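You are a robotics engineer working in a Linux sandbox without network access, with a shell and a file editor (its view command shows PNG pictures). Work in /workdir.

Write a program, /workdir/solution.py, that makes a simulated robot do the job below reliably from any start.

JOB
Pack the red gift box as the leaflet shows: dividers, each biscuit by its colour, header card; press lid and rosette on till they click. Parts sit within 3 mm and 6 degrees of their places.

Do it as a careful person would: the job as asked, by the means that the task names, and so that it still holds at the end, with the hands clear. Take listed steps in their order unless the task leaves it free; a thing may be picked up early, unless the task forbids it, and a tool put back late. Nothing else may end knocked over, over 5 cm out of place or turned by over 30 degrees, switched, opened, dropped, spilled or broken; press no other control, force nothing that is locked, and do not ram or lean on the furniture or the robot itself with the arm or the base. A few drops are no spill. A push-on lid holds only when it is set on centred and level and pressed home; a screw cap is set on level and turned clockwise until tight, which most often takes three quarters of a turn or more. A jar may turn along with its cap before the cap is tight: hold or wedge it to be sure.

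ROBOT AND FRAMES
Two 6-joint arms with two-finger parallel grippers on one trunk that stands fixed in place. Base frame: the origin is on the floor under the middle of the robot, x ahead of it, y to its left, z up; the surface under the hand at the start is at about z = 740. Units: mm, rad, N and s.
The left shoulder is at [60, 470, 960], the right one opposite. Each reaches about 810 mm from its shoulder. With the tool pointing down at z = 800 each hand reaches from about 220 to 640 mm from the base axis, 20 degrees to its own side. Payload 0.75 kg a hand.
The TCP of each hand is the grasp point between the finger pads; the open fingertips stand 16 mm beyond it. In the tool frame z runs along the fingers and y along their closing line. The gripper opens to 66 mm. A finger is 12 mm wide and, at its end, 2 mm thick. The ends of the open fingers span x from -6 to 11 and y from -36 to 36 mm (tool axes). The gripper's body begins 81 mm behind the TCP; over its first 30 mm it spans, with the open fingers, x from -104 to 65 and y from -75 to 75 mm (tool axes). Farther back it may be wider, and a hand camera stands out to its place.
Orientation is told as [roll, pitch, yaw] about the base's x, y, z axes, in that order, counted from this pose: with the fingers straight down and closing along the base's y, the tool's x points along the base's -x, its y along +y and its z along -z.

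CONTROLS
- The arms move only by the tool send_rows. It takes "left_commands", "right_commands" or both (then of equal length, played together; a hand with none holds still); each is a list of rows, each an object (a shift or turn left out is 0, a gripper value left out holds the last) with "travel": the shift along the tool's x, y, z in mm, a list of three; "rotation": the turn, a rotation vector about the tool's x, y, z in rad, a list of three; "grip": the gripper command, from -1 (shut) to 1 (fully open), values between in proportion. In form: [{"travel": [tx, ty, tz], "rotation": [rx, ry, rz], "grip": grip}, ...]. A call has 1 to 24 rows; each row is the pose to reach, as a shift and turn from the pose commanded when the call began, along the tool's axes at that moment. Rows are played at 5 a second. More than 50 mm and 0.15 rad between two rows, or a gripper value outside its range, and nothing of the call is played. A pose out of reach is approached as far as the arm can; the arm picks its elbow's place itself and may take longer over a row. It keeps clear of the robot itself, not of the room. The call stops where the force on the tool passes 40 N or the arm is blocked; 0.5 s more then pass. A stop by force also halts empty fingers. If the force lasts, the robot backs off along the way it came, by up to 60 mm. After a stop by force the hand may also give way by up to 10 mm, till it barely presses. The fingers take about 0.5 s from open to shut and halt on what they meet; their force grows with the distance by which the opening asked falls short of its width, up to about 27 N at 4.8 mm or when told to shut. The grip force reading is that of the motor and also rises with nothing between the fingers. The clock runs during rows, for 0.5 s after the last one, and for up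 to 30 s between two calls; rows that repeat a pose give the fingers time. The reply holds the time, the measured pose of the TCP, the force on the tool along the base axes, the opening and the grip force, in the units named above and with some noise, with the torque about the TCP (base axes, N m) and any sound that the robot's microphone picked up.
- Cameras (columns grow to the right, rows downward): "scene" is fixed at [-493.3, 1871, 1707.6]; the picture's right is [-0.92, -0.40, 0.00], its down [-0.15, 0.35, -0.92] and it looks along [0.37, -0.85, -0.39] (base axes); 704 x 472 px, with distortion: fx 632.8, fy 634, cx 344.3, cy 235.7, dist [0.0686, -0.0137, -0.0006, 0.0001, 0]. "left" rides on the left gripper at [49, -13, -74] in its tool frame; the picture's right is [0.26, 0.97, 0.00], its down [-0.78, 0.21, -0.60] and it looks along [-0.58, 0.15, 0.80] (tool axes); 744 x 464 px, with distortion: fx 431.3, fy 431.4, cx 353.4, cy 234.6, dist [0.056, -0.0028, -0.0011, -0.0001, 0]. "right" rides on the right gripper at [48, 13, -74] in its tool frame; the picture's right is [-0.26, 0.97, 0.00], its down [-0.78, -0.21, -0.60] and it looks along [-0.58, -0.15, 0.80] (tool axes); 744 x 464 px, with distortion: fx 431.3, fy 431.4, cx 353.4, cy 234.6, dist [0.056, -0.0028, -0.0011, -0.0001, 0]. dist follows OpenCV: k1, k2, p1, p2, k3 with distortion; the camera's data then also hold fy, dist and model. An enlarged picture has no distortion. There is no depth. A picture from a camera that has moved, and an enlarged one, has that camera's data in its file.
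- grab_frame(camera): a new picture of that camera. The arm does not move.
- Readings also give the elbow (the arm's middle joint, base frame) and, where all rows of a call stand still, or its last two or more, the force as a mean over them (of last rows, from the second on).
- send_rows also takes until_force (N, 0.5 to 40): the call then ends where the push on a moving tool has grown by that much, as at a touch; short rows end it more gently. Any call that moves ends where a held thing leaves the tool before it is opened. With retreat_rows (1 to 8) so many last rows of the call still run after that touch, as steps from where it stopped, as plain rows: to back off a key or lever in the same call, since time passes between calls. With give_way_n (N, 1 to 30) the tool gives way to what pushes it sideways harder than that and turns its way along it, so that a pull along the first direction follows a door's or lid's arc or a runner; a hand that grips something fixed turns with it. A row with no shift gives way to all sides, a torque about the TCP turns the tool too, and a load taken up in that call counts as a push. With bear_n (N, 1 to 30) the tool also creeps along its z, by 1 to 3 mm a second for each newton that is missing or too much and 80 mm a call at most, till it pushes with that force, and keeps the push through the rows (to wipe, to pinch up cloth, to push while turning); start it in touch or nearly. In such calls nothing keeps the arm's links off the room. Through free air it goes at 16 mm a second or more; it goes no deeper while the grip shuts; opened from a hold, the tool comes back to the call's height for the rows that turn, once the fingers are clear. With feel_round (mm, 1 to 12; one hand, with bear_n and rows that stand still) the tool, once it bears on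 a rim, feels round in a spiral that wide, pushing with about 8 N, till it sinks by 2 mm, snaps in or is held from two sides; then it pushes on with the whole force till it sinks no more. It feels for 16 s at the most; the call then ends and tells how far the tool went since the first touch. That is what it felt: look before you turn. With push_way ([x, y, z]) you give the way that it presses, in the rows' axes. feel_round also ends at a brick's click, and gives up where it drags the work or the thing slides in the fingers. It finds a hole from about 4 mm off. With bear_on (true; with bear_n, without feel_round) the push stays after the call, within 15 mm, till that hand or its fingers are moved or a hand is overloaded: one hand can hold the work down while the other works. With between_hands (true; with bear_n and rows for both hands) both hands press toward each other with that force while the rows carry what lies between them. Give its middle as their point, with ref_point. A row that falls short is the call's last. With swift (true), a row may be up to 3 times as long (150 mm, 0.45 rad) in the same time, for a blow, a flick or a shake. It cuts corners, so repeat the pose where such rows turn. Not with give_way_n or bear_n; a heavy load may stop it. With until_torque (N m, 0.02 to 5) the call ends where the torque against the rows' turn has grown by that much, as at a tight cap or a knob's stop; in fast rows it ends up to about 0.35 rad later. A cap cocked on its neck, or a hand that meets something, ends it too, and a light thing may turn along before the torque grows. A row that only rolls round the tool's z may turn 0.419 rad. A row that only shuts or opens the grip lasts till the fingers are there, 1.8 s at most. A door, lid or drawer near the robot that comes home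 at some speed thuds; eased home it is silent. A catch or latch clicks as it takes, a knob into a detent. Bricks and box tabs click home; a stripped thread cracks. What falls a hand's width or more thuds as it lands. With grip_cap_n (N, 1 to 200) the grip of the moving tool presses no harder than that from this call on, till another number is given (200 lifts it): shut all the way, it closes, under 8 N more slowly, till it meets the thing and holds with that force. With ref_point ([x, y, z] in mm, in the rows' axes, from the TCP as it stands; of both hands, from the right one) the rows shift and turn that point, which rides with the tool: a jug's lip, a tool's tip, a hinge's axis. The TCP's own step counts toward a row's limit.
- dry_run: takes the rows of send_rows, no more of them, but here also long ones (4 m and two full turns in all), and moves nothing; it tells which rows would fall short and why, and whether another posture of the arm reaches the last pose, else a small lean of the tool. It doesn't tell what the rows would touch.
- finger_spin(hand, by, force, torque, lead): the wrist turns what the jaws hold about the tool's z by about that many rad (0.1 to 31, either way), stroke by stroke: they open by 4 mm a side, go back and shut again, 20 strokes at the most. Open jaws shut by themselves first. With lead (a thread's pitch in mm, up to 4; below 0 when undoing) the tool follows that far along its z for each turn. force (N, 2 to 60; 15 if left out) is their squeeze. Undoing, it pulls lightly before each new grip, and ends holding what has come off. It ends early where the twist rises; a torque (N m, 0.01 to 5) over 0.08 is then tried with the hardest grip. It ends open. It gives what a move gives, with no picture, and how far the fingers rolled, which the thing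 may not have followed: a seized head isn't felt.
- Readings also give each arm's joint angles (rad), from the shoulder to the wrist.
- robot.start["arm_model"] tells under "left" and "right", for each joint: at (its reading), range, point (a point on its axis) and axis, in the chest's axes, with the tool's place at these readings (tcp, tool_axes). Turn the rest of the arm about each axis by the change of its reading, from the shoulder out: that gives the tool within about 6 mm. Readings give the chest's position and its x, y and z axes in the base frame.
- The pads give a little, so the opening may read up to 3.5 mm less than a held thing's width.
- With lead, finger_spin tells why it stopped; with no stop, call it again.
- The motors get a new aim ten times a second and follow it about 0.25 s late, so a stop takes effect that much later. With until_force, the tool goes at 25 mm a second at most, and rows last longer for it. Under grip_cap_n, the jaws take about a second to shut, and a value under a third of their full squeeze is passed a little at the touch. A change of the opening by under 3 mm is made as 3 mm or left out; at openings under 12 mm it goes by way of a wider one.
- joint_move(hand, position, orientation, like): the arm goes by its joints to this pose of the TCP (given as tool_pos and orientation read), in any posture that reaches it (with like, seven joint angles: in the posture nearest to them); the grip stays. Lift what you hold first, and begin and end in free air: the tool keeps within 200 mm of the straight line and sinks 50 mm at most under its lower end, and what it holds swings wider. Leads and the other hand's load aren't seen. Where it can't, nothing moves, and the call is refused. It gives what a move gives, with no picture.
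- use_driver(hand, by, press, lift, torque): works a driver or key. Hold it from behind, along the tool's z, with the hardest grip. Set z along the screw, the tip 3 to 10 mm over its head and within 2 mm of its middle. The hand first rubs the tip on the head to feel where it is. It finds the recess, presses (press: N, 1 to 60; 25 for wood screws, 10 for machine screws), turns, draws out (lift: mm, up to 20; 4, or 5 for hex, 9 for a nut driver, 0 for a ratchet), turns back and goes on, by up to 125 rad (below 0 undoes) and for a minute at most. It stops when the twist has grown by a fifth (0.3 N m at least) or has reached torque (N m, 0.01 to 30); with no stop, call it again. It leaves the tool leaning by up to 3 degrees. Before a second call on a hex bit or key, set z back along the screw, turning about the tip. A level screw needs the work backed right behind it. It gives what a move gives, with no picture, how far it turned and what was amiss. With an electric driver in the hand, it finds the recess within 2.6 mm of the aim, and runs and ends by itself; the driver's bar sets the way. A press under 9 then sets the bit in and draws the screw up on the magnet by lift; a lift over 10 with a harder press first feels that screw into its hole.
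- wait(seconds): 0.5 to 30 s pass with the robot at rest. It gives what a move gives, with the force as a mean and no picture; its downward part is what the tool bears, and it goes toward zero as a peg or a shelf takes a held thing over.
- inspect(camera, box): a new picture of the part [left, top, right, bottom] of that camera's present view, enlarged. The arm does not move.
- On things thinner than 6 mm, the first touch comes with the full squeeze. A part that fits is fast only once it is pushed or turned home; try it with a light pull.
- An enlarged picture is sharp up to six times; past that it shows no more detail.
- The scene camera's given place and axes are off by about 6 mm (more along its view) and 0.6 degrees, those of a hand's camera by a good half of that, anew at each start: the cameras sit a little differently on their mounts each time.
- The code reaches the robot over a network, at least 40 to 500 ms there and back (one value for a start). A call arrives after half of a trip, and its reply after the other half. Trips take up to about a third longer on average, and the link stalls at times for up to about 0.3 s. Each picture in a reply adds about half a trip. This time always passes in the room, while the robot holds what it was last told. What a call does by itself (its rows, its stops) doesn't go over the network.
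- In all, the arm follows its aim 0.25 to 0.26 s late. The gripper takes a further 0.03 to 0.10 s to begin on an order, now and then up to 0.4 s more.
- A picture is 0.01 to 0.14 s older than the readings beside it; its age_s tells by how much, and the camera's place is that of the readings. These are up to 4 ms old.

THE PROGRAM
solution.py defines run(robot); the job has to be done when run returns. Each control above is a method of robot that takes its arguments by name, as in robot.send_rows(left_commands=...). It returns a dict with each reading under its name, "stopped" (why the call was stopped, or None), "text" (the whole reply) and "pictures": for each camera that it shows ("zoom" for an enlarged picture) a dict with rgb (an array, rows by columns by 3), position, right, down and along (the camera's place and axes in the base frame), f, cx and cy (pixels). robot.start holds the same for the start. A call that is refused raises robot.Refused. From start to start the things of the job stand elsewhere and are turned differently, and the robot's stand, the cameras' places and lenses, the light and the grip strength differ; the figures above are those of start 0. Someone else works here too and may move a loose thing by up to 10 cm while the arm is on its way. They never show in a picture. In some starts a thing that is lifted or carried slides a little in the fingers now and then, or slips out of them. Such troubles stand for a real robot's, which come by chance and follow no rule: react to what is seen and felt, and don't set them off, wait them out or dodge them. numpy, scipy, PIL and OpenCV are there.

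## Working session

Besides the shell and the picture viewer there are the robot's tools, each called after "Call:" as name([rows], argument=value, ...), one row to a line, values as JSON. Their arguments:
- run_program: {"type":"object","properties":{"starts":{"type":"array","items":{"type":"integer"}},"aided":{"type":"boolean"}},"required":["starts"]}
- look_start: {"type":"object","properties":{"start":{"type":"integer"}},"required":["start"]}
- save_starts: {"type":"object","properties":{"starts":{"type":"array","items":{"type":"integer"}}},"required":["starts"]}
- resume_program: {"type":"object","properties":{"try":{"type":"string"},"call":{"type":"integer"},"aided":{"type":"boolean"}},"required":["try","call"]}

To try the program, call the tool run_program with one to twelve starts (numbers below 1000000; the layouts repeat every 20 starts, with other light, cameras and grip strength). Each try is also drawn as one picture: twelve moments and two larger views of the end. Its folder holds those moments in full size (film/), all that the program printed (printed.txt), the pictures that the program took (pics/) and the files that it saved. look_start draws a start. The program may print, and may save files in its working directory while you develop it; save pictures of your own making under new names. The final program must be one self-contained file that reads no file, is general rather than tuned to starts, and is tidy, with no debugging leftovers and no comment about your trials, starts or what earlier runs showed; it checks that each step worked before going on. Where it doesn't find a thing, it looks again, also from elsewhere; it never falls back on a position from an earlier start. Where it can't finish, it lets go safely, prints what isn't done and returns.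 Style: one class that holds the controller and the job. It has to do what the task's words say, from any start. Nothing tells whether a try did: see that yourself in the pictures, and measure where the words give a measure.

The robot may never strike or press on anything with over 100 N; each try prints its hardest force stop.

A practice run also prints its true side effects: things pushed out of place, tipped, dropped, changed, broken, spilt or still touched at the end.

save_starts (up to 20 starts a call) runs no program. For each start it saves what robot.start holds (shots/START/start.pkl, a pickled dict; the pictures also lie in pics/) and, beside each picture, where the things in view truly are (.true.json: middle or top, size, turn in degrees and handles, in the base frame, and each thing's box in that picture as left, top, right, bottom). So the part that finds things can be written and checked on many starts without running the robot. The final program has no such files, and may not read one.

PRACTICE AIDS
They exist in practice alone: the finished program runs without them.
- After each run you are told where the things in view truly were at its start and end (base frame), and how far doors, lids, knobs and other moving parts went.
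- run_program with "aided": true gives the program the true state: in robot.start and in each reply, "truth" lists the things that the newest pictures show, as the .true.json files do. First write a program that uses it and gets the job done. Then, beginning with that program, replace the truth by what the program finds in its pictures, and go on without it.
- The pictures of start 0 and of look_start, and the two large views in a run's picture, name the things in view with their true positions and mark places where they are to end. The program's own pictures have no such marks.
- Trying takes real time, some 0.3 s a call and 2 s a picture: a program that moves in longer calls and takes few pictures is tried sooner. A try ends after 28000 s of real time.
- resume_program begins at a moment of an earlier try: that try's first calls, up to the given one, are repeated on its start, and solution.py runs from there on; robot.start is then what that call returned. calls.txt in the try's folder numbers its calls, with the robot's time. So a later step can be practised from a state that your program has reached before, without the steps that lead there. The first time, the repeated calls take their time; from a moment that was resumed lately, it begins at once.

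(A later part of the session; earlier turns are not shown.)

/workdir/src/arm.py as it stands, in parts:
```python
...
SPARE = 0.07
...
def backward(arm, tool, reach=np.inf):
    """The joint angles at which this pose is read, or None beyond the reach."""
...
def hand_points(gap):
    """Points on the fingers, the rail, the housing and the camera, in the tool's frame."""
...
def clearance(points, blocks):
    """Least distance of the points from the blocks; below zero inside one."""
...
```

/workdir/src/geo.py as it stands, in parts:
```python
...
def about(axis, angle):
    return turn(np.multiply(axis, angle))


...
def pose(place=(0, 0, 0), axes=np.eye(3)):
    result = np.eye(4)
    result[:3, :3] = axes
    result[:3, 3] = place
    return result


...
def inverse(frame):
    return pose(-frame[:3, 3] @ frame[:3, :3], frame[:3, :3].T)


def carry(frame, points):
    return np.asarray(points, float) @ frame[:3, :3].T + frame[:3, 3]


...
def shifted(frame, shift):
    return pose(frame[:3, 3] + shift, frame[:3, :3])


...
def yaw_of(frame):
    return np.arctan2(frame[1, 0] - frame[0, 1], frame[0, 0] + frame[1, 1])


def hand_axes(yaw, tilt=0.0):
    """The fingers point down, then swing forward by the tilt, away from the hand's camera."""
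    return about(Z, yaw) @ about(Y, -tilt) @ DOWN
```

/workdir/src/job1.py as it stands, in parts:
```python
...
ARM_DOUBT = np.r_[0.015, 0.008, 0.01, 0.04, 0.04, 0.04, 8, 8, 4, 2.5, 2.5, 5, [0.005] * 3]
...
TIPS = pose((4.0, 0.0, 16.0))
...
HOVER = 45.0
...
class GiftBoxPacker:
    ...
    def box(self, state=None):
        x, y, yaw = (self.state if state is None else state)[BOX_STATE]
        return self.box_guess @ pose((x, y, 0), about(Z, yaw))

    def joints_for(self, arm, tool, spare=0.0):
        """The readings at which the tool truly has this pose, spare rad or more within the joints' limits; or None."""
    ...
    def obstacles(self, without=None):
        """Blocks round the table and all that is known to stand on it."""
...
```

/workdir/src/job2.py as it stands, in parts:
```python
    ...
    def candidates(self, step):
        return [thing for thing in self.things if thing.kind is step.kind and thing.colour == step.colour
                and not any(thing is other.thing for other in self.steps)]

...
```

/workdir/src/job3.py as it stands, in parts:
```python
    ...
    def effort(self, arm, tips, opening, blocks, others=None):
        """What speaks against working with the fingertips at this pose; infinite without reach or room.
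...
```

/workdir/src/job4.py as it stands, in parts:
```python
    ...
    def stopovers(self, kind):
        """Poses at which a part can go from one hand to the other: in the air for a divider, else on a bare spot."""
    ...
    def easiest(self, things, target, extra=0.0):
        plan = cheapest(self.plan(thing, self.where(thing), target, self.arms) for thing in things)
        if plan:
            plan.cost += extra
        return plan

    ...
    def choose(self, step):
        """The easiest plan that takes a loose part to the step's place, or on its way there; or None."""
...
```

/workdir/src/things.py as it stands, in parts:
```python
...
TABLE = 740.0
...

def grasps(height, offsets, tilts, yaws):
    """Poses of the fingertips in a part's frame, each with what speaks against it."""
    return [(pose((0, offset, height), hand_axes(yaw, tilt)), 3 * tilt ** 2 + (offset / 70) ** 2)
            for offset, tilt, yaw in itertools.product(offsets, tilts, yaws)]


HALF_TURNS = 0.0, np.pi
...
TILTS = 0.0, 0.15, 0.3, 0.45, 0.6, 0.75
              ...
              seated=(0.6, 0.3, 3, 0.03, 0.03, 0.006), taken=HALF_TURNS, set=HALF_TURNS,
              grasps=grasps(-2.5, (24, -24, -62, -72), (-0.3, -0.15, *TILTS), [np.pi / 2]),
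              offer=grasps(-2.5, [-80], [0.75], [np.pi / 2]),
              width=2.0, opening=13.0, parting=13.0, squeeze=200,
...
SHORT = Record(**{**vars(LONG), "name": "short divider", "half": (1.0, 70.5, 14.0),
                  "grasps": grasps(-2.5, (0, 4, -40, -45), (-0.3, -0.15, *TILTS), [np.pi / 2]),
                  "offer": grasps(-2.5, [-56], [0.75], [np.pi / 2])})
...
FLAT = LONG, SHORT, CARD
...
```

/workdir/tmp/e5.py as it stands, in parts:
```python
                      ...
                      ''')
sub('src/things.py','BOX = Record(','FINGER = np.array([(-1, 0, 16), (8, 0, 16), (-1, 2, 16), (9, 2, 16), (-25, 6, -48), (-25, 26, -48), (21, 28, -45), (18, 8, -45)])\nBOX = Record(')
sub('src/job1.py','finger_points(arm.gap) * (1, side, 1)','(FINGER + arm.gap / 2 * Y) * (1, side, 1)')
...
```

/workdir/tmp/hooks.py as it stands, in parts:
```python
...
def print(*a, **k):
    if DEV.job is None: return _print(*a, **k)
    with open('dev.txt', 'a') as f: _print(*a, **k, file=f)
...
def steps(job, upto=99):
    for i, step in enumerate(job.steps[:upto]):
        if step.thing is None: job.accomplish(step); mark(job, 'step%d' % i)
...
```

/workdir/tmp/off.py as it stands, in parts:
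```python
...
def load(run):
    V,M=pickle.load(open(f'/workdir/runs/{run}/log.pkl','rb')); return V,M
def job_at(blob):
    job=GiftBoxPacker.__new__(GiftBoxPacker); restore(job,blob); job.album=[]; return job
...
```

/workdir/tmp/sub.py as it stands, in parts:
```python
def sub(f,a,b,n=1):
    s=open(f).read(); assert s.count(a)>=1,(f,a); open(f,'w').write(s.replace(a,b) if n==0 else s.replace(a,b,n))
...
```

```bash
cd /workdir && cat src/job3.py
```

```text
    # ------------------------------------------------------------ planning

    def effort(self, arm, tips, opening, blocks, others=None):
        """What speaks against working with the fingertips at this pose; infinite without reach or room.

        The other arm counts only where its joint angles are given.
        """
        tool, body = tips @ inverse(TIPS), hand_points(opening)
        low, high = (self.joints_for(arm, shifted(tool, rise * Z), SPARE) for rise in (0, HOVER))
        if low is None or high is None:
            return np.inf
        room = clearance(carry(tool, body), blocks)
        if others is not None:
            room = min(room, *(self.apart(arm, joints, hand_points(FULL_OPENING), others) - 12 for joints in (low, high)))
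        if room < 1.5:
            return np.inf
        stretch = 0.3 / (low[2] - arm.bend) ** 2 + 0.05 / (arm.limits[1, 1] - low[1])
        return (low[5] / 2.5) ** 2 + low[3] ** 2 + stretch + 3 / room

    def plan(self, thing, source, target, arms, giver=None):
        """The easiest way for one of the arms to take a thing from one pose to another, or None.

        The giver's joint angles are those of the other arm, where that holds the thing at the source.
        """
        kind, blocks, plans = thing.kind, self.obstacles(thing), []
        packing = self.in_box(target)
        ends = ((target, kind.set if packing else kind.taken, kind.parting, 29.0 * (packing and kind is BISCUIT), None),
                (source, kind.taken, kind.opening, 0.0, giver))
        for arm, (grasp, cost) in itertools.product(arms, kind.offer if in_air(target) else kind.grasps):
            frames = []
            cost += sum(2 + 3 * (arm is failed.arm and grasp is failed.grasp) for failed in self.failures
                        if np.linalg.norm((failed.source - source)[:3, 3]) < 20)
            for frame, yaws, opening, rise, others in ends:
                options = [frame @ pose(axes=about(Z, yaw)) for yaw in yaws]
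                efforts = [self.effort(arm, shifted(option, rise * Z) @ grasp, opening, blocks, others) for option in options]
                cost += min(efforts)
                if cost == np.inf:
                    break
                frames.append(options[np.argmin(efforts)])
            else:
                plans.append(Record(cost=cost, arm=arm, thing=thing, grasp=grasp, source=frames[1], meeting=None,
                                    place=inverse(self.box()) @ frames[0]))
        return cheapest(plans)

    def in_box(self, frame):
        over = np.all(np.abs(carry(inverse(self.box()), frame[:3, 3])[:2]) < np.add(BOX.half, (20, 0)))
        return over and not in_air(frame)

    # ------------------------------------------------------------ watching a part

    def corners(self, thing, frame=None):
        return carry(self.where(thing) if frame is None else frame, CORNERS * thing.kind.half)

    def observe(self, arm, kind, frame):
        """Turns the other hand's camera on a part that will have this pose; on a face, if the part is flat."""
        other, place = self.other(arm), carry(frame, (0 if kind is LID else 25) * Z)
        facing = place - other.base[:3, 3]
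        if kind in FLAT:
            facing = frame[:3, 0] * np.sign(frame[:3, 0] @ facing)
        azimuth = np.arctan2(facing[1], facing[0]) + (0.0, 0.3, -0.3)[len(self.failures) % 3]
        tool = self.vantage(other, place, 280 if kind is LID else 220, azimuth, 0.9, 0.33)
        if tool is None:
            raise RuntimeError(f"the {other.name} hand finds no place to watch from")
        if np.max(np.abs(difference(tool, self.tool(other)) * (1, 1, 1, 200, 200, 200))) > (60 if kind is BISCUIT else 35):
            self.go(other, tool)

    def watch(self, thing, reaches, guesses=()):
        """Measures a thing at the box with both hands' cameras."""
        box = carry(self.box(), CORNERS * (*BOX.half, 0) + BOX.height * Z)
        points = np.vstack([box, self.corners(thing)])
        return self.sight(thing, [self.snap(arm, points) for arm in self.arms], reaches, guesses)

    def miss(self, thing, place):
        """Shift and turn of a thing from a place in the box's frame, in that place's axes."""
        return six_of(inverse(self.box() @ place) @ self.where(thing))

    def height(self, thing, place):
        """How far the highest corner of a thing stands over its place."""
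        return np.max(self.corners(thing)[:, 2] - self.corners(thing, self.box() @ place)[:, 2])

    # ------------------------------------------------------------ taking and setting

    def close_on(self, plan):
        """Aims the plan's hand at the part by sight, and shuts it there. Tells whether the part was seen."""
        arm, thing, kind = plan.arm, plan.thing, plan.thing.kind

        def goal(rise=0.0):
            return shifted(self.where(thing) @ plan.grasp @ inverse(TIPS), rise * Z)

        self.set_opening(arm, FULL_OPENING, grip_cap_n=200)
        self.go(arm, goal(HOVER))
        if kind is CARD:
            self.observe(arm, kind, self.where(thing))
        self.attend_held(thing, 0.3) if thing.arm else self.attend(thing, kind.loose)
        if not self.sight(thing, [self.snap(each) for each in (self.arms if kind is CARD else [arm])], (12, 7, 3, 1.5, 1)):
            return False
        self.set_opening(arm, kind.opening)
        above = kind.half[2] - plan.grasp[2, 3] + 4
        self.slide(arm, goal(above))
        self.settle(arm, goal(above), 1.0, 2.5, 0.015)
        while True:
            self.slide(arm, goal(), 8.0)
            self.settle(arm, goal(), 0.6, 1.2, 0.008)
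            self.set_opening(arm, 0.0, grip_cap_n=kind.squeeze)
            if kind is not BISCUIT or arm.gap > BISCUIT_GAP or not self.take_lower(thing):
                return True
            self.set_opening(arm, kind.opening)

    def take_lower(self, thing):
        """Takes a biscuit to lie on the table, not on the tray. Tells whether that is news."""
        height, thing.pose[2, 3] = thing.pose[2, 3], TABLE + BISCUIT.half[2]
        return height > thing.pose[2, 3] + 2

    def hold(self, plan):
        """Notes that the plan's hand has the part."""
        arm, thing = plan.arm, plan.thing
        held = inverse(self.tool(arm) @ TIPS) @ self.where(thing)
        thing.pose, thing.arm, thing.lodged, arm.held = pose(held[:3, 3] * (1, 0, 1), plan.grasp[:3, :3].T), arm, False, thing

    def pick(self, plan):
        arm, thing = plan.arm, plan.thing
        thing.pose, thing.lodged, thing.packed = plan.source.copy(), thing.packed, False
        if thing.kind is BISCUIT and any(np.linalg.norm((failed.source - plan.source)[:3, 3]) < 20 for failed in self.failures):
            self.take_lower(thing)
        if not self.close_on(plan):
            self.lose(thing)
            raise RuntimeError(f"the {thing.kind.name} is not where it was")
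        self.hold(plan)
        self.check_grip(arm)
        self.withdraw(arm)
        self.check_grip(arm)

    def hand_over(self, plan):
        """Passes the held part to the other hand at the plan's meeting place, and makes the plan that hand's."""
        giver, taker, thing = plan.arm, self.other(plan.arm), plan.thing
        self.go(giver, self.goal(giver, plan.meeting))
        self.observe(giver, thing.kind, self.where(thing))
        self.measure_held(giver)
        self.slide(giver, self.goal(giver, plan.meeting))
        second = self.plan(thing, self.where(thing), self.box() @ plan.place, [taker], giver.joints)
        if second is None:
            raise RuntimeError(f"the {taker.name} hand cannot get at the {thing.kind.name}")
        thing.pose = inverse(self.tool(giver) @ TIPS) @ second.source
        if not (self.close_on(second) and self.grips(taker, thing.kind)):
            self.set_opening(taker, thing.kind.opening)
            self.withdraw(taker)
            raise RuntimeError(f"the {taker.name} hand has missed the {thing.kind.name}")
        self.hold(second)
        giver.held, plan.arm, plan.place, plan.meeting = None, taker, second.place, None
        self.set_opening(giver, 2 * thing.kind.opening)
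        self.slide(giver, self.tool(giver) @ pose(-60 * Z))

    def grips(self, arm, kind):
        return max(kind.width - 7, 0.5) < arm.gap < kind.width + 4

    def check_grip(self, arm):
        thing = arm.held
        if not self.grips(arm, thing.kind):
            self.release(arm, thing.kind.opening)
            self.lose(thing)
            raise RuntimeError(f"the {thing.kind.name} is not between the fingers")

    def release(self, arm, opening):
        thing = arm.held
        thing.pose, thing.arm, arm.held = self.where(thing), None, None
        self.set_opening(arm, opening)

    def goal(self, arm, place, rise=0.0):
        """The tool's pose at which the held part stands this high over a place in the box's frame."""
        return shifted(self.box() @ place @ inverse(TIPS @ arm.held.pose), rise * Z)

    def set_down(self, arm, place):
        """Sets the held part down outside the box."""
        thing = arm.held
        self.go(arm, self.goal(arm, place, HOVER))
        self.slide(arm, self.goal(arm, place, 25))
        self.settle(arm, self.goal(arm, place, 25), 1.0, 3.0, 0.01)
        self.check_grip(arm)
        self.slide(arm, self.goal(arm, place, 1.5), 8.0, free=False)
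        self.release(arm, thing.kind.opening)
        self.withdraw(arm)
        thing.pose = self.box() @ place

    def measure_held(self, arm):
        """Finds how the part lies in the fingers, also where it has slid."""
        thing = arm.held
        thing.lodged = False
        self.check_grip(arm)
        self.attend_held(thing)
        if not self.watch(thing, (10, 6, 3, 1.5, 0.8), SLIPS if thing.kind in FLAT else ()):
            raise RuntimeError(f"the {thing.kind.name} is not seen in the hand")

    def line_up(self, arm, place):
        """Brings the held part to just over the mouth that it has to enter."""
        rise = arm.held.kind.entry + 3
        self.measure_held(arm)
        self.slide(arm, self.goal(arm, place, rise), 6.0)
        self.settle(arm, self.goal(arm, place, rise), 1.0, 2.5, 0.008)
        self.attend_held(arm.held, 0.5)
        self.watch(arm.held, (4, 2, 1, 0.7))
        self.settle(arm, self.goal(arm, place, rise), 0.5, 2.5, 0.004)

    def sinks(self, arm, place, stage):
        """Lowers the held part by one stage, and once more with wider rocking if need be. Tells whether it went in."""
        thing, (rise, limit, *rocking) = arm.held, stage
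        goal, thing.lodged = self.goal(arm, place, rise), rise <= 0
        if rise > 0:
            self.settle(arm, self.goal(arm, place, self.miss(thing, place)[2]), 0.7, 3.0, 0.008, 0.04, free=False)
        for push in (1, 2):
            shift = (self.box() @ place)[:3, :2] @ rocking * push
            if not self.slide(arm, shifted(goal, -3 * (push - 1) * Z), 1.5 if any(rocking) else 2.5, False, shift):
                return False
            self.loosen_box()
            self.attend(thing, (1, 0.3, 1.5, 0.006, 0.04, 0.006))
            seen = self.watch(thing, (8, 4, 2, 1), PIVOTS) or thing.lodged
            if not seen or np.any(np.abs(self.miss(thing, shifted(place, max(rise, 0) * Z))) > thing.kind.astray):
                return False
            if self.height(thing, place) < limit:
                return True
        return False

    def leave(self, arm, thing, place):
        """Takes the hand off a part that it has let go, and makes sure that the part sits in its place."""
        self.withdraw(arm)
        thing.pose, thing.packed = place, True
        self.loosen_box()
        self.set_opening(arm, FULL_OPENING, grip_cap_n=200)
        self.attend(thing, thing.kind.seated)
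        if not (self.watch(thing, (6, 3, 1.5, 0.8)) or self.examine([thing])):
            self.lose(thing)
            raise RuntimeError(f"the {thing.kind.name} is not seen in its place")

    def examine(self, things):
        """Measures packed things from above, with one hand after the other. Lists those that were seen."""
        views, middle = [], np.mean([self.where(thing)[:3, 3] for thing in things], 0)
        for arm in self.arms:
            self.set_opening(arm, FULL_OPENING, grip_cap_n=200)
            tool = self.vantage(arm, middle, 200 + 8 * len(things), self.bearing(arm, middle), 0.25, 0.42, alone=True)
            if tool is not None:
                self.go(arm, tool)
                views.append(self.snap(arm))
                self.sight_box(views[-1], (4, 2, 1))

        def seen(thing):
            if thing.kind is not BISCUIT:
                self.attend(thing, thing.kind.seated)
                return self.sight(thing, views, (6, 3, 1.5, 0.8))
            place = spot_hole(views, self.where(thing)[:3, 3])
            if place is not None:
                thing.pose = pose(carry(inverse(self.box()), place), thing.pose[:3, :3])
                self.attend(thing, np.multiply(BISCUIT.seated, 0.2))
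                self.sight(thing, views, (1.5, 0.8))
            return place is not None
        return [thing for thing in things if views and seen(thing)]

    def touch(self, thing, point):
        """Brings the shut fingers of the handier arm to just over a point on a thing. Gives that arm, and its pose there."""
        blocks = self.obstacles(thing)
        choice = cheapest(Record(cost=2 * cost + self.effort(arm, pose(point) @ tips, 0.0, blocks), arm=arm, tips=tips)
                          for arm in self.arms for tips, cost in TOUCHES)
        if choice.cost == np.inf:
            raise RuntimeError(f"no finger gets at the {thing.kind.name}")
        arm, tool = choice.arm, inverse(self.box()) @ pose(point) @ choice.tips @ inverse(TIPS)
        self.set_opening(arm, FULL_OPENING, grip_cap_n=200)
        self.go(arm, shifted(self.box() @ tool, HOVER * Z))
        self.sight_box(self.snap(arm), (4, 2, 1))
        self.set_opening(arm, 0.0)
        self.slide(arm, shifted(self.box() @ tool, 4 * Z), 8.0)
        self.settle(arm, shifted(self.box() @ tool, 4 * Z), 1.0, 1.5, 0.05, 0.03)
        return arm, self.box() @ tool

    def stroke(self, thing, point, shift):
        """Lays the fingertips lightly on a point of a thing, and moves them sideways."""
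        arm, tool = self.touch(thing, point)
        load = arm.load
        for depth in np.arange(0.0, 6.0, 1.2):
            self.slide(arm, shifted(tool, -depth * Z), 2.0, free=False)
            if arm.load > load + 1.8 and difference(self.tool(arm), tool)[2] > 1 - depth:
                break
        goal = shifted(self.tool(arm), shift - 2 * Z)
        for _ in range(3):
            if np.linalg.norm(difference(goal, self.tool(arm))[:2]) > 0.8:
                self.slide(arm, goal, 1.0, free=False)
        self.withdraw(arm)
        self.loosen_box()

    def insert(self, arm, place):
        """Sets a flat part into its slot. A card that is brought in leaning is stood up once its foot is in."""
        thing, kind = arm.held, arm.held.kind
        leaning = place[2, 2] < 0.999
        self.go(arm, self.goal(arm, place, HOVER))
        self.observe(arm, kind, self.box() @ place)
        for _ in range(5):
            self.line_up(arm, place)
            if all(self.sinks(arm, place, stage) for stage in (kind.stages[:1] if leaning else kind.stages)):
                break
            self.withdraw(arm, HOVER - self.miss(thing, place)[2])
            self.loosen_box()
        else:
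            raise RuntimeError(f"the {kind.name} does not go in")
        if leaning:
            place = self.stand_up(arm, place)
        else:
            self.release(arm, kind.parting)
        self.leave(arm, thing, place)
        if self.height(thing, place) > 3 and self.examine([thing]) and self.height(thing, place) > 3:
            raise RuntimeError(f"the {kind.name} stands too high")
        thing.pose, self.focus = place, None

    def stand_up(self, arm, leaning):
        """Lets go of the leaning card and pushes it upright with the near finger, so that it slides home."""
        lean = np.arcsin(-leaning[0, 2])
        upright = leaned(leaning, -lean)
        tips = inverse(self.box()) @ self.goal(arm, upright, CARD.stages[0][0]) @ TIPS
        self.release(arm, CARD.parting)
        for more in np.arange(0, 0.5, 0.05):
            axes = about(Y, -lean - more) @ tips[:3, :3]
            goal = self.box() @ pose(tips[:3, 3] + (CARD.parting / 2 - 1) * X, axes) @ inverse(TIPS)
            if self.joints_for(arm, goal, SPARE) is not None:
                self.slide(arm, goal, 3.0, free=False)
                self.settle(arm, goal, 1.0, 3.0, 0.03, 0.03, free=False)
                break
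        return upright

    def lower(self, arm, place):
        """Lets a biscuit down into its cell as far as the fingers have room, and lets it go."""
        thing, kind = arm.held, arm.held.kind
        self.go(arm, self.goal(arm, place, HOVER))
        self.observe(arm, kind, self.box() @ place)
        self.measure_held(arm)
        fingers, blocks = hand_points(kind.parting), self.obstacles(thing)
        drop = next(rise for rise in range(40)
                    if rise == 39 or clearance(carry(self.goal(arm, place, rise - 1), fingers), blocks) > 1.5)
        self.slide(arm, self.goal(arm, place, kind.entry))
        self.settle(arm, self.goal(arm, place, kind.entry), 1.0, 3, 0.02, 0.03)
        self.attend_held(thing, 0.5)
        self.watch(thing, (4, 2, 1, 0.7))
        for _ in range(4):
            self.slide(arm, self.goal(arm, place, drop), 6.0)
            if self.settle(arm, self.goal(arm, place, drop), 0.5, 2.5, 0.03, 0.03, free=False):
                break
            self.slide(arm, self.goal(arm, place, kind.entry), 6.0)
        else:
            raise RuntimeError("the biscuit cannot be held over its place")
        self.check_grip(arm)
        self.release(arm, kind.parting)
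        self.leave(arm, thing, place)

    def centre_biscuits(self, steps):
        """Measures these steps' biscuits, and strokes each one that lies off its place towards it."""
        def shift(step):
            return (self.box() @ step.place - self.where(step.thing))[:3, 3] * (1, 1, 0)

        for _ in range(8):
            seen = [id(thing) for thing in self.examine([step.thing for step in steps])]
            steps = [step for step in steps if id(step.thing) not in seen or np.linalg.norm(shift(step)) > BISCUIT_PLAY]
            if not steps:
                return
            for step in steps:
                if id(step.thing) in seen:
                    self.attempt(self.stroke, step.thing, carry(self.where(step.thing), BISCUIT.half[2] * Z), shift(step))
                    step.thing.pose = step.place
        raise RuntimeError("a biscuit is not seen to lie in its place")

    def press(self, arm):
        """Pushes straight down, harder and harder, till something clicks."""
        clicks, arm.stopped = self.clicks, True
        for force in (14, 20, 26, 30):
            if self.clicks == clicks:
                self.send(arm, [{}] * 12, bear_n=force, push_way=(-self.tool(arm)[2, :3]).tolist())

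    def press_on(self, arm, place):
        """Sets the lid or the rosette on and presses it home; the rosette, which slides in a grip, on its top."""
        thing, kind, clicks = arm.held, arm.held.kind, self.clicks
        self.go(arm, self.goal(arm, place, HOVER))
        self.observe(arm, kind, self.box() @ place)
        self.slide(arm, self.goal(arm, place, kind.entry + 10))
        for _ in range(5):
            self.line_up(arm, place)
            sunk = self.sinks(arm, place, *kind.stages)
            if sunk and kind is LID and self.clicks == clicks:
                self.press(arm)
            if self.clicks > clicks or sunk and kind is ROSETTE:
                break
            self.withdraw(arm, kind.entry + 10)
            self.loosen_box()
        else:
            raise RuntimeError(f"the {kind.name} does not go on")
        self.release(arm, kind.parting)
        self.leave(arm, thing, place)
        for _ in range(3):
            if self.clicks == clicks:
                arm, _ = self.touch(thing, carry(self.box() @ place, (kind.half[2] + 2) * Z))
                self.press(arm)
                self.leave(arm, thing, place)
        if self.clicks == clicks:
            raise RuntimeError(f"the {kind.name} does not click home")
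        thing.pose, self.focus = place, None
```

```bash
cd /workdir && cat tmp/p4.py; echo -----; cat tmp/p5.py; echo -----; cat tmp/off.py; echo -----; cat tmp/hooks.py; echo -----; cat tmp/full.py; echo ----; cat tmp/build.py; echo ----; cat tmp/sub.py; nproc
```

```text
exec(open('tmp/off.py').read())
V,M=load('036_start38'); job=job_at(M['surveyed'][1])
print(job.state[job.right.offsets],job.state[job.right.shift],job.state[job.left.offsets],job.state[job.left.shift],job.right.limits.T)
def why(arm,tips,opening,blocks):
    tool=tips@inverse(TIPS); o=[]
    for rise in (0,HOVER):
        t=shifted(tool,rise*Z); read=shifted(t,-job.state[arm.shift]); q=backward(arm,read)-job.state[arm.offsets]
        l=inverse(arm.base)@read; o.append('%d %s'%(np.linalg.norm(l[:3,3]-arm.hand*l[:3,2]),q[[1,3,4,5]]))
    return ' '.join(o)+' room %.1f'%clearance(carry(tool,hand_points(opening)),blocks)
step=job.steps[0]; blocks=job.obstacles()
for arm in job.arms:
  for g,c in LONG.grasps:
    if g[1,3]<-30 and g[0,2]**2+g[1,2]**2>0.15:
        f=min((job.box()@step.place@pose(axes=about(Z,y))@g for y in HALF_TURNS),key=lambda f:-arm.side*f[1,3])
        print(arm.name,g[1,3],'%.2f'%np.arccos(-g[2,2]),'%.1f'%job.effort(arm,f,13,blocks),why(arm,f,13,blocks))
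-----
exec(open('tmp/off.py').read())
run='036_start46'; V,M=load(run); n=[d['n'] for d in V if d['who']=='overlook' and d['n']>135][0]; print(n,[ (d['n'],d['who'],d['arm']) for d in V[n-1:n+4]])
job=job_at(V[n+1]['state']); views=[get_view(run,V[k],job) for k in (n,n+1)]
depth=job.box()[0,3]-125; area=((depth+30,0),(130,220))
spots=bare_spots(views,area,27.5); blocks=job.obstacles()[1:]
print([(s[:2].round(),round(clearance(s[None],blocks)),round(clearance(s[None]+70*Z,blocks))) for s in spots])
pts=level_grid(((depth,0),(180,300)),2.0)
ims=[up(r*c[...,None]) for r,c in (plan_view(v,pts) for v in views)]
field, seen = (sum(layers) for layers in zip(*(edge_field(view, pts) for view in views)))
plain = sum(is_white(rgb) & counts for rgb, counts in (plan_view(view, pts) for view in views)) > 0
ims.append(up(np.dstack([plain*255,(np.abs(field)<0.3*seen)*255,plain*0])))
cv2.imwrite('tmp/a.jpg',np.hstack(ims))
-----
# offline helpers: load a dev run
import subprocess,glob,json
_p=['geo','vis','things','arm']+sorted(f[13:-3] for f in glob.glob('/workdir/src/job*.py'))
exec(compile(''.join(open(f'/workdir/src/{p}.py').read() for p in _p)+open('/workdir/tmp/hooks.py').read(),'lib','exec'))
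_d=open('/workdir/tmp/dev.py').read()
exec(_d[_d.index('def sheet'):_d.index('def views_of')]); exec(_d[_d.index('def ortho'):_d.index('def box_model')])
def load(run):
    V,M=pickle.load(open(f'/workdir/runs/{run}/log.pkl','rb')); return V,M
def job_at(blob):
    job=GiftBoxPacker.__new__(GiftBoxPacker); restore(job,blob); job.album=[]; return job
def get_view(run,d,job):
    rgb=cv2.imread(f'/workdir/runs/{run}/view_%03d.png'%d['n'])[:,:,::-1].astype(np.float32)*np.float32(d['balance']); rgb=np.minimum(rgb,np.float32(255*min(d['balance'])))
    v=Record(rgb=rgb,focal=d['focal'],centre=d['centre'],arm=getattr(job,d['arm']),joints=d['joints'],gap=d['gap'],n=d['n'],camera=d['camera'])
    v.free=free_of_robot(v,[carry(inverse(job.mount(v.arm)),(FINGER+v.gap/2*Y)*(1,s,1)) for s in (1,-1)]); return v
def move_to(job,v):
    r={}
    for a in job.arms:
        T=forward(a,v.joints if a is v.arm else a.joints); r[a.name+'_tool_pos']=T[:3,3]; r[a.name+'_orientation']=Rotation.from_matrix(T[:3,:3]@DOWN).as_euler('xyz'); r[a.name+'_ft_force']=[0,0,0]; r[a.name+'_finger_gap']=v.gap if a is v.arm else a.gap
    job.take(r); v.camera=job.camera(v)
def album(run,first=4):
    V,M=load(run); job=job_at(V[4]['state']); out=[]; seen={'left':0,'right':0}; q=DEV.quiet; DEV.quiet=True
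    for d in V[4:]:
        v=get_view(run,d,job); move_to(job,v)
        if d['n']==4: job.box_guess=spot_box([v])[0]
        seen[d['arm']]+=job.sight_box(v,(25,16,10,6,3,1.5,1) if seen[d['arm']]<3 else (12,8,4,2,1)); v.camera=job.camera(v); out.append(v)
    st=job.state.copy()
    for a in job.arms: st[a.flex]=0
    for v in out: v.camera=job.camera(v,st)
    DEV.quiet=q
    return job,[v for v in out if v.n>=first],V
def up(im): return np.clip(im,0,255).astype(np.uint8).transpose(1,0,2)[::-1,::-1,::-1].copy()
-----


# ======== development hooks
import io, pickle, time, traceback, os, sys
np.set_printoptions(precision=2, suppress=True, linewidth=200)
DEV = Record(n=0, calls=0, views=[], job=None, t=0.0, truth=None, quiet=False)
_print = print
def print(*a, **k):
    if DEV.job is None: return _print(*a, **k)
    with open('dev.txt', 'a') as f: _print(*a, **k, file=f)
def draw(view, res=None):
    im = np.clip(view.rgb, 0, 255).astype(np.uint8)[:, :, ::-1].copy()
    for i, (v, outline, placed) in enumerate(res.items if res else []):
        if v is not view: continue
        for e in outline(inverse(placed)[:3, 3]):
            for p in project(v, carry(placed, e.points)):
                if abs(p).max() < 3000: cv2.circle(im, tuple(int(a) for a in p * 8), 6, (255, 255, 0), -1, cv2.LINE_AA, 3)
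        for p, e in zip(res.matches[i].pixels, res.errors[i]):
            cv2.circle(im, tuple(int(a) for a in p * 8), 9, (0, 255, 0) if abs(e) < 1.2 else (255, 0, 255), -1, cv2.LINE_AA, 3)
    return im[::-1, ::-1]
_fit = fit
def fit(*a, **k):
    r = _fit(*a, **k)
    vs = []
    for v, _, _ in r.items:
        if not any(v is w for w in vs): vs.append(v)
    f = sys._getframe(1); who = f.f_code.co_name + '<' + f.f_back.f_code.co_name
    if DEV.job is not None:
        for v in vs: cv2.imwrite('fit_%03d.jpg' % v.n, draw(v, r), [1, 85])
    DEV.fit = 'v%s %d/%d rest %d/%d s%.0f' % (getattr(vs[0], 'n', -1), r.hits[:len(vs),0].sum(), r.expected[:len(vs),0].sum(), r.hits[len(vs):,0].sum(), r.expected[len(vs):,0].sum(), r.strain) + ' %d%%' % (100*np.min((r.hits[:len(vs)].sum(0)+1.5)/(r.expected[:len(vs)].sum(0)+1e-3)))
    if not DEV.quiet and not who.startswith('sight<') and not who.endswith('overlook'): print('   fit', who, DEV.fit)
    return r
class Spy:
    def __init__(s, robot): s._r = robot; s.start = robot.start; s.Refused = robot.Refused
    def __getattr__(s, name):
        def call(**k):
            r = getattr(s._r, name)(**k); DEV.calls += 1; DEV.t = r.get('t', DEV.t)
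            if r.get('truth'): DEV.truth = r['truth']
            DEV.last = r
            if r.get('stopped') or any(w in r['text'].lower() for w in ('sound', 'click', 'thud', 'short', 'hear')): print('   call', DEV.calls, name, 'stopped:', r.get('stopped'), '|', ' '.join(l for l in r['text'].splitlines() if not l.startswith(('left_', 'right_', 'chest', 't:')))[:300])
            return r
        return call
_snap = GiftBoxPacker.snap
def snap(self, arm, *a, **k):
    v = _snap(self, arm, *a, **k); v.n = DEV.n; DEV.n += 1
    if DEV.job is not None:
        cv2.imwrite('view_%03d.png' % v.n, np.clip(v.rgb / arm.balance, 0, 255).round().astype(np.uint8)[:, :, ::-1])
        DEV.views.append(dict(n=v.n, arm=arm.name, joints=v.joints, gap=v.gap, focal=v.focal, centre=v.centre, balance=arm.balance, camera=v.camera,
                              call=DEV.calls, who=sys._getframe(1).f_code.co_name, truth=DEV.truth, state=dump(self)))
    return v
GiftBoxPacker.snap = snap
def wrap(name, after):
    f = getattr(GiftBoxPacker, name, None)
    if f is None: return
    def g(self, *a, **k):
        c = DEV.calls; r = f(self, *a, **k)
        if DEV.job is not None: after(self, r, DEV.calls - c, *a, **k)
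        return r
    setattr(GiftBoxPacker, name, g)
def six(d): return '[%.1f %.1f %.1f | %.1f %.1f %.1f]' % (*d[:3], *np.degrees(d[3:]))
def force(arm): return np.round(DEV.last.get(arm.name + '_ft_force', [0, 0, 0]), 0)
if 1: wrap('settle', lambda s, r, n, arm, goal, *a, **k: print('   settle', n, r, six(difference(s.tool(arm), goal))))
wrap('slide', lambda s, r, n, arm, goal, *a, **k: print('   slide', r, six(difference(s.tool(arm), goal)), force(arm), 'gap %.1f' % arm.gap, 'call', DEV.calls))
wrap('sight', lambda s, r, n, t, *a, **k: print('   sight', r, DEV.fit, 'in box', six(six_of(inverse(s.box()) @ s.where(t))), 'in hand ' + six(difference(t.pose, inverse(DEV.plan.grasp))) if t.arm and hasattr(DEV, 'plan') else ''))
_pick = GiftBoxPacker.pick
def pick(self, plan):
    DEV.plan = plan; g = plan.grasp
    print('PICK', plan.thing.kind.name, plan.thing.colour, plan.arm.name, 'cost %.1f' % plan.cost, 'at', plan.source[:2, 3], 'MEET' if plan.meeting is not None else '', 'to', plan.place[:3, 3], 'offset', g[1, 3], 'tilt %.2f' % np.arccos(-g[2, 2]), 'call', DEV.calls, 'view', DEV.n)
    return _pick(self, plan)
GiftBoxPacker.pick = pick
def show(job):
    B = inverse(job.box())
    print('box', job.box()[:2, 3], 'leaflet', (B @ job.leaflet)[:2, 3], '%.0f' % np.degrees(yaw_of(B @ job.leaflet)))
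    print(' '.join('%s(%.0f %.0f %.0f)' % (t.colour or t.kind.name[:5], *job.where(t)[:2, 3], np.degrees(yaw_of(job.where(t)))) for t in job.things))
def dump(job):
    d = {k: v for k, v in vars(job).items() if k not in ('robot', 'album')}
    lens = [(a.lens.rgb, a.lens.free) for a in job.arms]
    for a in job.arms: a.lens.rgb = a.lens.free = None
    try:
        f = io.BytesIO(); p = pickle.Pickler(f); p.persistent_id = lambda o: o.name if any(o is k for k in KINDS) else None
        p.dump(d); return f.getvalue()
    finally:
        for a, l in zip(job.arms, lens): a.lens.rgb, a.lens.free = l
def restore(job, blob):
    u = pickle.Unpickler(io.BytesIO(blob)); u.persistent_load = lambda n: [k for k in KINDS if k.name == n][0]
    job.clicks = 0; job.failures = []; job.lost = []; vars(job).update(u.load()); job.album = []
    old = getattr(job, 'steps', []); job.steps = leaflet_steps()
    for a, b in zip(old, job.steps):
        b.thing = getattr(a, 'thing', None)
        if getattr(a, 'done', False): b.thing = min((t for t in job.things if t.packed and t.kind is b.kind), key=lambda t: np.linalg.norm((t.pose - b.place)[:3, 3]))
    for a in job.arms: a.lens.rgb = np.zeros((464, 744, 3), np.uint8); a.load = 0.0
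wrap('note', lambda s, r, n, *a: show(s))
wrap('sinks', lambda s, r, n, arm, place, stage: print('   SINKS', stage[0], r, 'height %.1f' % s.height(arm.held, place)))
_close = GiftBoxPacker.close_on
def close_on(self, plan):
    DEV.plan = plan; g = plan.grasp
    if plan.thing.arm: print('TAKE', plan.arm.name, 'cost %.1f' % plan.cost, 'offset', g[1, 3], 'tilt %.2f' % np.arccos(-g[2, 2]), 'call', DEV.calls, 'view', DEV.n)
    return _close(self, plan)
GiftBoxPacker.close_on = close_on
def examined(s, r, n, things):
    for t in things:
        st = min(s.steps, key=lambda st: np.linalg.norm((st.place - t.pose)[:3, 3]) + 99 * (st.kind is not t.kind))
        print('   EXAM', t.colour or t.kind.name, any(t is u for u in r), six(difference(t.pose, st.place)), true_miss(s, t, st.place))
wrap('examine', examined)
wrap('stroke', lambda s, r, n, t, p, shift: print('   STROKE', t.colour, shift, n))
wrap('press', lambda s, r, n, arm: print('   PRESS', n, force(arm)))
wrap('leave', lambda s, r, n, arm, t, place: print('   LEFT', t.colour or t.kind.name, True, six(difference(t.pose, place)), true_miss(s, t, place)))
def steps(job, upto=99):
    for i, step in enumerate(job.steps[:upto]):
        if step.thing is None: job.accomplish(step); mark(job, 'step%d' % i)
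MARKS = {}
def mark(job, name):
    MARKS[name] = (DEV.calls, dump(job)); print('== mark', name, 'call', DEV.calls, 't %.0f' % DEV.t, 'view', DEV.n, 'cpu %.0f' % time.process_time())
def dev_run(robot, body, resume=None):
    if resume:
        job = GiftBoxPacker.__new__(GiftBoxPacker); job.robot = Spy(robot)
        DEV.calls, blob = pickle.load(open('/workdir/runs/%s/log.pkl' % resume[0], 'rb'))[1][resume[1]]; restore(job, blob); DEV.job = job
    else: job = DEV.job = GiftBoxPacker(Spy(robot))
    try: body(job)
    except Exception as e: print(''.join('  %s:%d\n' % (f.name, f.lineno) for f in traceback.extract_tb(e.__traceback__)), repr(e)); _print('EXC', repr(e)[:150])
    MARKS['end'] = (DEV.calls, dump(job))
    pickle.dump((DEV.views, MARKS), open('log.pkl', 'wb'))
    print('calls', DEV.calls, 'views', DEV.n, 'cpu %.0f' % time.process_time())

def true_box():
    T = DEV.truth or []
    T = T.get('things', T) if isinstance(T, dict) else T
    D = [t for t in T if 'divider' in t['name'] and abs(t['centre'][2] - 758) < 1.5]
    B = DEV.job.box(); E = []
    for t in D:
        p = carry(inverse(B), t['centre'])[:2]
        if np.abs(p).max() > 70: continue
        q = np.array([np.sign(p[0]) * 24, 0] if 'long' in t['name'] else [0, np.round(p[1] / 48) * 48]); E.append(p - q)
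    return T, B, (np.mean(E, 0) if len(E) > 2 else None)
def true_miss(job, thing, place):
    T, B, e = true_box()
    C = [carry(inverse(B), t['centre']) - place[:3, 3] for t in T if thing.kind.name in t['name'] and 'centre' in t]
    if e is None or not C: return ''
    c = min(C, key=np.linalg.norm) - np.r_[e, 0]
    return 'TRUE [%.1f %.1f %.1f] %.1f' % (*c, np.linalg.norm(c))
_acc = GiftBoxPacker.accomplish
def accomplish(self, step):
    i = [s is step for s in self.steps].index(True)
    if i == 0 and 'surveyed' not in MARKS: mark(self, 'surveyed')
    if step.thing is None: _acc(self, step); mark(self, 'step%d' % i)
GiftBoxPacker.accomplish = accomplish
def resumed(job):
    job.prepare = lambda: None
    job.all_found = lambda: True
    job.work()
def auto(robot, cases):
    def off(case):
        job = GiftBoxPacker.__new__(GiftBoxPacker); restore(job, pickle.load(open('/workdir/runs/%s/log.pkl' % case[0], 'rb'))[1][case[1]][1])
        return sum(np.linalg.norm((forward(a, a.joints) - read_pose(robot.start, a.name))[:3, 3]) for a in job.arms)
    case = min(cases, key=off); _print(case[:2], 'off %.1f' % off(case))
    dev_run(robot, case[2], case[:2])
def upto(n):
    def body(job):
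        for step in job.steps[:n + 1]: job.accomplish(step)
        for arm in job.arms: job.park(arm)
    return body
def nudge(job):
    biscuits = [step for step in job.steps if step.kind is BISCUIT]
    for side in (1, -1): job.attempt(job.centre_biscuits, [each for each in biscuits if side * each.place[1, 3] > 0])
-----
def run(robot): dev_run(robot, lambda job: job.work())
----
import sys,glob
parts=['geo','vis','things','arm']+sorted(f[13:-3] for f in glob.glob('/workdir/src/job*.py'))
s=''.join(open(f'/workdir/src/{p}.py').read() for p in parts)
if len(sys.argv)>1:
    s+=open('/workdir/tmp/hooks.py').read()
    for f in sys.argv[1:]:
        s+='\n'+(open(f).read() if f.endswith('.py') else f)+'\n'
compile(s,'solution.py','exec')
open('/workdir/solution.py','w').write(s)
print(len(s.splitlines()),'lines')
----
def sub(f,a,b,n=1):
    s=open(f).read(); assert s.count(a)>=1,(f,a); open(f,'w').write(s.replace(a,b) if n==0 else s.replace(a,b,n))
def cut(f,a,b,new):
    s=open(f).read(); i=s.index(a); j=s.index(b,i+1) if b else len(s); open(f,'w').write(s[:i]+new+s[j:])
2
```

```bash
cd /workdir && python tmp/p4.py; cat tmp/rep.py; ls runs | tail -40
```

```text
[ 0.    0.   -0.   -0.01  0.   -0.  ] [-4.8  -3.25 -1.81] [ 0.02  0.   -0.   -0.08  0.03  0.05] [ 4.86  3.72 -0.39] [[-3.05 -1.82  0.03 -3.05 -1.83 -3.05]
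 [ 3.05  1.22  3.11  3.05  2.2   3.05]]
left -62.0 0.45 inf 599 [ 1.24 -0.33  1.15  1.05] 600 [ 1.18 -0.31  1.24  1.01] room 5.4
left -62.0 0.60 inf 584 [ 1.15 -0.53  0.99  1.24] 584 [ 1.07 -0.5   1.05  1.19] room -0.1
left -62.0 0.75 inf 573 [ 1.12 -0.76  0.91  1.45] 571 [ 1.04 -0.72  0.96  1.39] room -0.9
left -72.0 0.45 inf 593 [ 1.19 -0.34  1.11  1.08] 594 [ 1.12 -0.32  1.19  1.05] room 0.8
left -72.0 0.60 inf 579 [ 1.12 -0.54  0.97  1.27] 579 [ 1.04 -0.52  1.04  1.22] room -1.0
left -72.0 0.75 inf 568 [ 1.1  -0.77  0.91  1.49] 566 [ 1.01 -0.73  0.95  1.42] room -0.8
right -62.0 0.45 inf 595 [ 1.2   0.43  1.15 -1.14] 596 [ 1.14  0.42  1.23 -1.11] room 5.4
right -62.0 0.60 inf 581 [ 1.13  0.63  1.01 -1.33] 581 [ 1.05  0.61  1.08 -1.28] room -0.1
right -62.0 0.75 inf 570 [ 1.11  0.86  0.95 -1.54] 568 [ 1.02  0.82  1.   -1.47] room -0.9
right -72.0 0.45 inf 590 [ 1.16  0.44  1.12 -1.18] 591 [ 1.09  0.43  1.2  -1.14] room 0.8
right -72.0 0.60 inf 576 [ 1.1   0.64  1.   -1.36] 576 [ 1.02  0.62  1.06 -1.31] room -1.0
right -72.0 0.75 inf 565 [ 1.09  0.87  0.94 -1.57] 564 [ 1.    0.83  0.99 -1.5 ] room -0.8
import sys,glob,re
for pat in sys.argv[1:]:
  for d in sorted(glob.glob('/workdir/runs/%s*'%pat)):
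    try: L=open(d+'/dev.txt').read().splitlines()
    except: continue
    print('##',d.split('/')[-1],L[-1]); o=[]; step=0
    for l in L:
        if l.startswith('== mark step'): step=int(l.split()[2][4:])+1
        if 'LEFT' in l:
            m=re.search(r'LEFT (\w+).*?(True|False) \[(.*?) \|(.*?)\](.*)',l); v=[float(x) for x in m[3].split()]; t=m[5].split()[-1] if m[5].strip() else ''
            o.append('%s%s%.1f%s'%(m[1][:2],':' if m[2]=='True' else '?',sum(x*x for x in v)**.5,'/'+t if t else ''))
        elif 'SINKS' in l and 'False' in l: o.append('x')
        elif l.startswith(('Trouble','Not done')) or 'Error' in l or 'stopped:' in l and 'heard: snap' not in l: o.append('\n  <%d %s>'%(step,l.strip()[:130]))
        elif l.startswith('box'): o.append('S')
    print(' '.join(o))
009_start6
009_start7
010_start3
011_start3
012_start3
013_start3
014_start3
015_start3
016_start3
017_start3
018_start3
019_start3
020_start3
021_start3
022_start3
023_start3
024_start3
025_start3
026_start3
027_start3
028_start3
029_start20
029_start22
029_start26
029_start27
031_start18
031_start20
031_start26
031_start27
031_start3
032_start27
033_start20
034_start20
035_start20
036_start25
036_start28
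036_start30
036_start33
036_start38
036_start46
```

```bash
cd /workdir && cat > tmp/p6.py <<'E'
exec(open('tmp/off.py').read())
V,M=load('036_start38'); job=job_at(M['surveyed'][1])
step=job.steps[0]; blocks=job.obstacles()
for arm in job.arms:
  for h in (-2.5,0,2):
    print(arm.name,h)
    for t in (0.45,0.6,0.75,0.9):
      o=[]
      for off in (-24,-36,-58,-62,-72):
        g,c=grasps(h,[off],[t],[np.pi/2])[0]
        o.append(c+min(job.effort(arm,job.box()@step.place@pose(axes=about(Z,y))@g,13,blocks) for y in HALF_TURNS))
      print('   ',t,np.array(o))
E
python tmp/p6.py
```

```text
left -2.5
    0.45 [inf inf inf inf inf]
    0.6 [inf inf inf inf inf]
    0.75 [inf inf inf inf inf]
    0.9 [inf inf inf inf inf]
left 0
    0.45 [inf inf inf inf inf]
    0.6 [inf inf inf inf inf]
    0.75 [inf inf inf inf inf]
    0.9 [inf inf inf inf inf]
left 2
    0.45 [inf inf inf inf inf]
    0.6 [inf inf inf inf inf]
    0.75 [inf inf inf inf inf]
    0.9 [inf inf inf inf inf]
right -2.5
    0.45 [inf inf inf inf inf]
    0.6 [ inf  inf 5.04  inf  inf]
    0.75 [inf inf inf inf inf]
    0.9 [inf inf inf inf inf]
right 0
    0.45 [inf inf inf inf inf]
    0.6 [ inf  inf 4.78 5.19  inf]
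    0.75 [inf inf inf inf inf]
    0.9 [inf inf inf inf inf]
right 2
    0.45 [inf inf inf inf inf]
    0.6 [ inf  inf 4.53 4.61  inf]
    0.75 [inf inf inf inf inf]
    0.9 [inf inf inf inf inf]
```

```bash
cd /workdir && python - <<'E'
exec(open('tmp/sub.py').read())
sub('src/things.py','''def grasps(height, offsets, tilts, yaws):
    """Poses of the fingertips in a part's frame, each with what speaks against it."""
    return [(pose((0, offset, height), hand_axes(yaw, tilt)), 3 * tilt ** 2 + (offset / 70) ** 2)''','''def grasps(height, offsets, tilts, yaws, cost=0.0):
    """Poses of the fingertips in a part's frame, each with what speaks against it."""
    return [(pose((0, offset, height), hand_axes(yaw, tilt)), cost + 3 * tilt ** 2 + (offset / 70) ** 2)''')
sub('src/things.py','''grasps=grasps(-2.5, (24, -24, -62, -72), (-0.3, -0.15, *TILTS), [np.pi / 2]),''','''grasps=grasps(-2.5, (24, -24, -62, -72), (-0.3, -0.15, *TILTS), [np.pi / 2])
              + grasps(0.5, (-58, -64), (0.53, 0.6, 0.68, 0.75), [np.pi / 2], 0.8),''')
sub('src/job3.py','''        low, high = (self.joints_for(arm, shifted(tool, rise * Z), SPARE) for rise in (0, HOVER))
''','''        low, high = (self.joints_for(arm, shifted(tool, rise * Z), SPARE / 2) for rise in (0, HOVER))
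''')
sub('src/job3.py','''        return (low[5] / 2.5) ** 2 + low[3] ** 2 + stretch + 3 / room
''','''        tight = any(self.joints_for(arm, shifted(tool, rise * Z), SPARE) is None for rise in (0, HOVER))
        return (low[5] / 2.5) ** 2 + low[3] ** 2 + stretch + 3 * tight + 3 / room
''')
E
cat > tmp/p7.py <<'E'
exec(open('tmp/off.py').read())
import sys
rng=np.random.default_rng(int(sys.argv[2]))
V,M=load(sys.argv[1])
for bx,by in eval(sys.argv[3]):
    job=job_at(M['surveyed'][1]); d=np.r_[np.array([bx,by])-job.box()[:2,3],0]
    job.box_guess=shifted(job.box_guess,d); job.leaflet=shifted(job.leaflet,d)
    for t in job.things: t.pose=shifted(t.pose,d)
    for a in job.arms:
        job.state[a.offsets]=rng.normal(size=6)*ARM_DOUBT[:6]*0.8; job.state[a.shift]=rng.normal(size=3)*(4,4,2)
    real=job.stopovers
    def stop(kind):
        if kind in FLAT: return real(kind)
        return [pose((*(job.box()[:2,3]+s),TABLE+kind.half[2])) for s in ((-140,-80),(-140,80),(-170,100),(-190,-70))]
    job.stopovers=stop
    o=[]
    for step in job.steps:
        p=job.choose(step)
        if p is None: o.append('NONE'); continue
        relay=p.meeting is not None or np.linalg.norm((p.place-step.place)[:3,3])>15
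        o.append('%s%.1f%s'%(p.arm.name[0],p.cost,'*' if relay else ''))
        t=p.thing; t.pose,t.packed=step.place,True; step.thing=t
    print(bx,by,' '.join(o),flush=True)
E
time python tmp/p7.py 036_start38 0 "[(544,-5),(544,-55),(544,45),(544,-105),(544,-155),(594,-5),(394,-55),(444,95),(444,-205)]"
```

```text
544 -5 r10.5* r3.8 NONE r5.7 r3.2 l1.9 l2.3 l2.8 l3.2* l2.4 l3.5 l3.8* l3.6* l4.1 l4.6 l5.6* l4.3* l12.2 r2.8 r4.0
544 -55 r4.2 r2.7 r4.9 r3.1 r2.2 l2.3 l2.8 l3.5* l3.4* l2.8 l4.1* l3.4* l3.5* l5.0 l5.3* l4.2* l4.0* r8.1 r2.1 r2.1
544 45 r4.9* r4.6* r5.0* r5.4* r5.7 l1.7 l1.9 l2.2 l2.8 l2.0 l2.0 l3.6 l3.8 l2.6 l3.8 l4.5 l5.9 l8.5 r3.2* r3.3*
544 -105 r3.5 r2.1 r3.2 r2.4 r1.9 l2.9 r3.9 l3.2* l3.1* l4.1* l3.4* l3.1* l3.2* l5.9* l4.3* l3.9* l3.6* r7.6 r2.0 r1.7
544 -155 r2.4 r1.7 r2.4 r2.0 r1.5 l3.1* r2.7 l3.0* l3.0* l3.2* r3.6 r3.9 l3.4* l4.1* l3.4* l3.9* l3.2* r6.1 r1.7 r1.4
594 -5 NONE r10.8* r6.8* NONE r5.1 l2.4 l2.8 l4.2* l4.0* l3.1 l4.0 l5.7* l4.4* l5.9 NONE NONE l6.7* NONE r4.0 r5.2
394 -55 r1.4 r1.2 r2.0 r1.5 NONE l1.5 l1.7 l2.2 l4.0 l1.6 l1.7 l3.4 l3.2* l1.9 l3.2 l2.9 r3.1 r2.0 r1.1 r1.2
444 95 l3.9 r3.3 l2.9 l3.4 l3.6 l1.3 l1.3 l1.4 l1.6 l1.3 l1.2 l1.3 l1.7 l1.5 l1.5 l1.7 l2.0 l1.8 r3.8 r4.1
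444 -205 r1.5 r1.3 r1.3 r1.3 r1.3 r2.6 r1.6 r2.0 r2.0 r2.3 l3.5* r2.7 l3.4* l3.5* l3.4* l3.5* l3.4* r1.1 r1.1 r1.0
real	3m39.872s
user	3m39.985s
sys	0m0.040s
```

```bash
cd /workdir && cat > tmp/p8.py <<'E'
exec(open('tmp/off.py').read())
import sys
rng=np.random.default_rng(0)
V,M=load('036_start38')
job=job_at(M['surveyed'][1])
for a in job.arms:
    job.state[a.offsets]=rng.normal(size=6)*ARM_DOUBT[:6]*0.8; job.state[a.shift]=rng.normal(size=3)*(4,4,2); print(job.state[a.offsets],job.state[a.shift])
for step in job.steps[:2]:
    t=job.candidates(step)[0]; t.pose,t.packed=step.place,True; step.thing=t
step=job.steps[2]; things=job.candidates(step); th=things[0]
blocks=job.obstacles(th)
def why(arm,tips,opening,blocks):
    tool=tips@inverse(TIPS); o=[]
    for rise in (0,):
        t=shifted(tool,rise*Z); read=shifted(t,-job.state[arm.shift]); q=backward(arm,read)-job.state[arm.offsets]
        l=inverse(arm.base)@read; o.append('%d %s'%(np.linalg.norm(l[:3,3]-arm.hand*l[:3,2]),q[[1,3,4,5]]))
    return ' '.join(o)+' room %.1f'%clearance(carry(tool,hand_points(opening)),blocks)
for arm in job.arms:
  for g,c in SHORT.grasps:
    e=[job.effort(arm,job.box()@step.place@pose(axes=about(Z,y))@g,13,blocks) for y in HALF_TURNS]
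    if min(e)<99: print(arm.name,g[1,3],'%.2f'%np.arccos(-g[2,2]),np.array(e)+c)
for st in job.stopovers(SHORT):
    first=job.easiest(things,st); r=job.relay(things,st,step.place)
    print((inverse(job.box())@st)[:2,3],'%.2f'%yaw_of(st),first and round(first.cost,1),r and round(r.cost,1))
E
python tmp/p8.py
```

```text
[ 0.   -0.    0.01  0.   -0.02  0.01] [ 5.22  3.79 -1.41]
[-0.02 -0.    0.   -0.07 -0.01 -0.04] [-2.93 -2.18 -0.63]
left 4.0 0.45 [inf  3.]
left 4.0 0.60 [ inf 4.15]
left -40.0 0.15 [ inf 7.23]
left -40.0 0.30 [ inf 2.16]
left -40.0 0.45 [ inf 2.61]
left -45.0 0.15 [ inf 6.22]
left -45.0 0.30 [ inf 2.25]
left -45.0 0.45 [ inf 3.16]
[-135.  -30.] 0.75 6.2 None
[-135.   30.] 0.75 None None
[-95. -30.] 0.75 None None
[-95.  30.] 0.75 None None
[-135.  -30.] 0.40 6.0 None
[-135.   30.] 0.40 6.0 None
[-95. -30.] 0.40 6.0 None
[-95.  30.] 0.40 6.1 None
[-135.  -30.] -0.00 6.3 None
[-135.   30.] -0.00 6.1 None
[-95. -30.] -0.00 6.1 None
[-95.  30.] -0.00 5.9 None
[-135.  -30.] -0.40 6.9 None
[-135.   30.] -0.40 6.0 None
[-95. -30.] -0.40 6.4 None
[-95.  30.] -0.40 5.7 None
```

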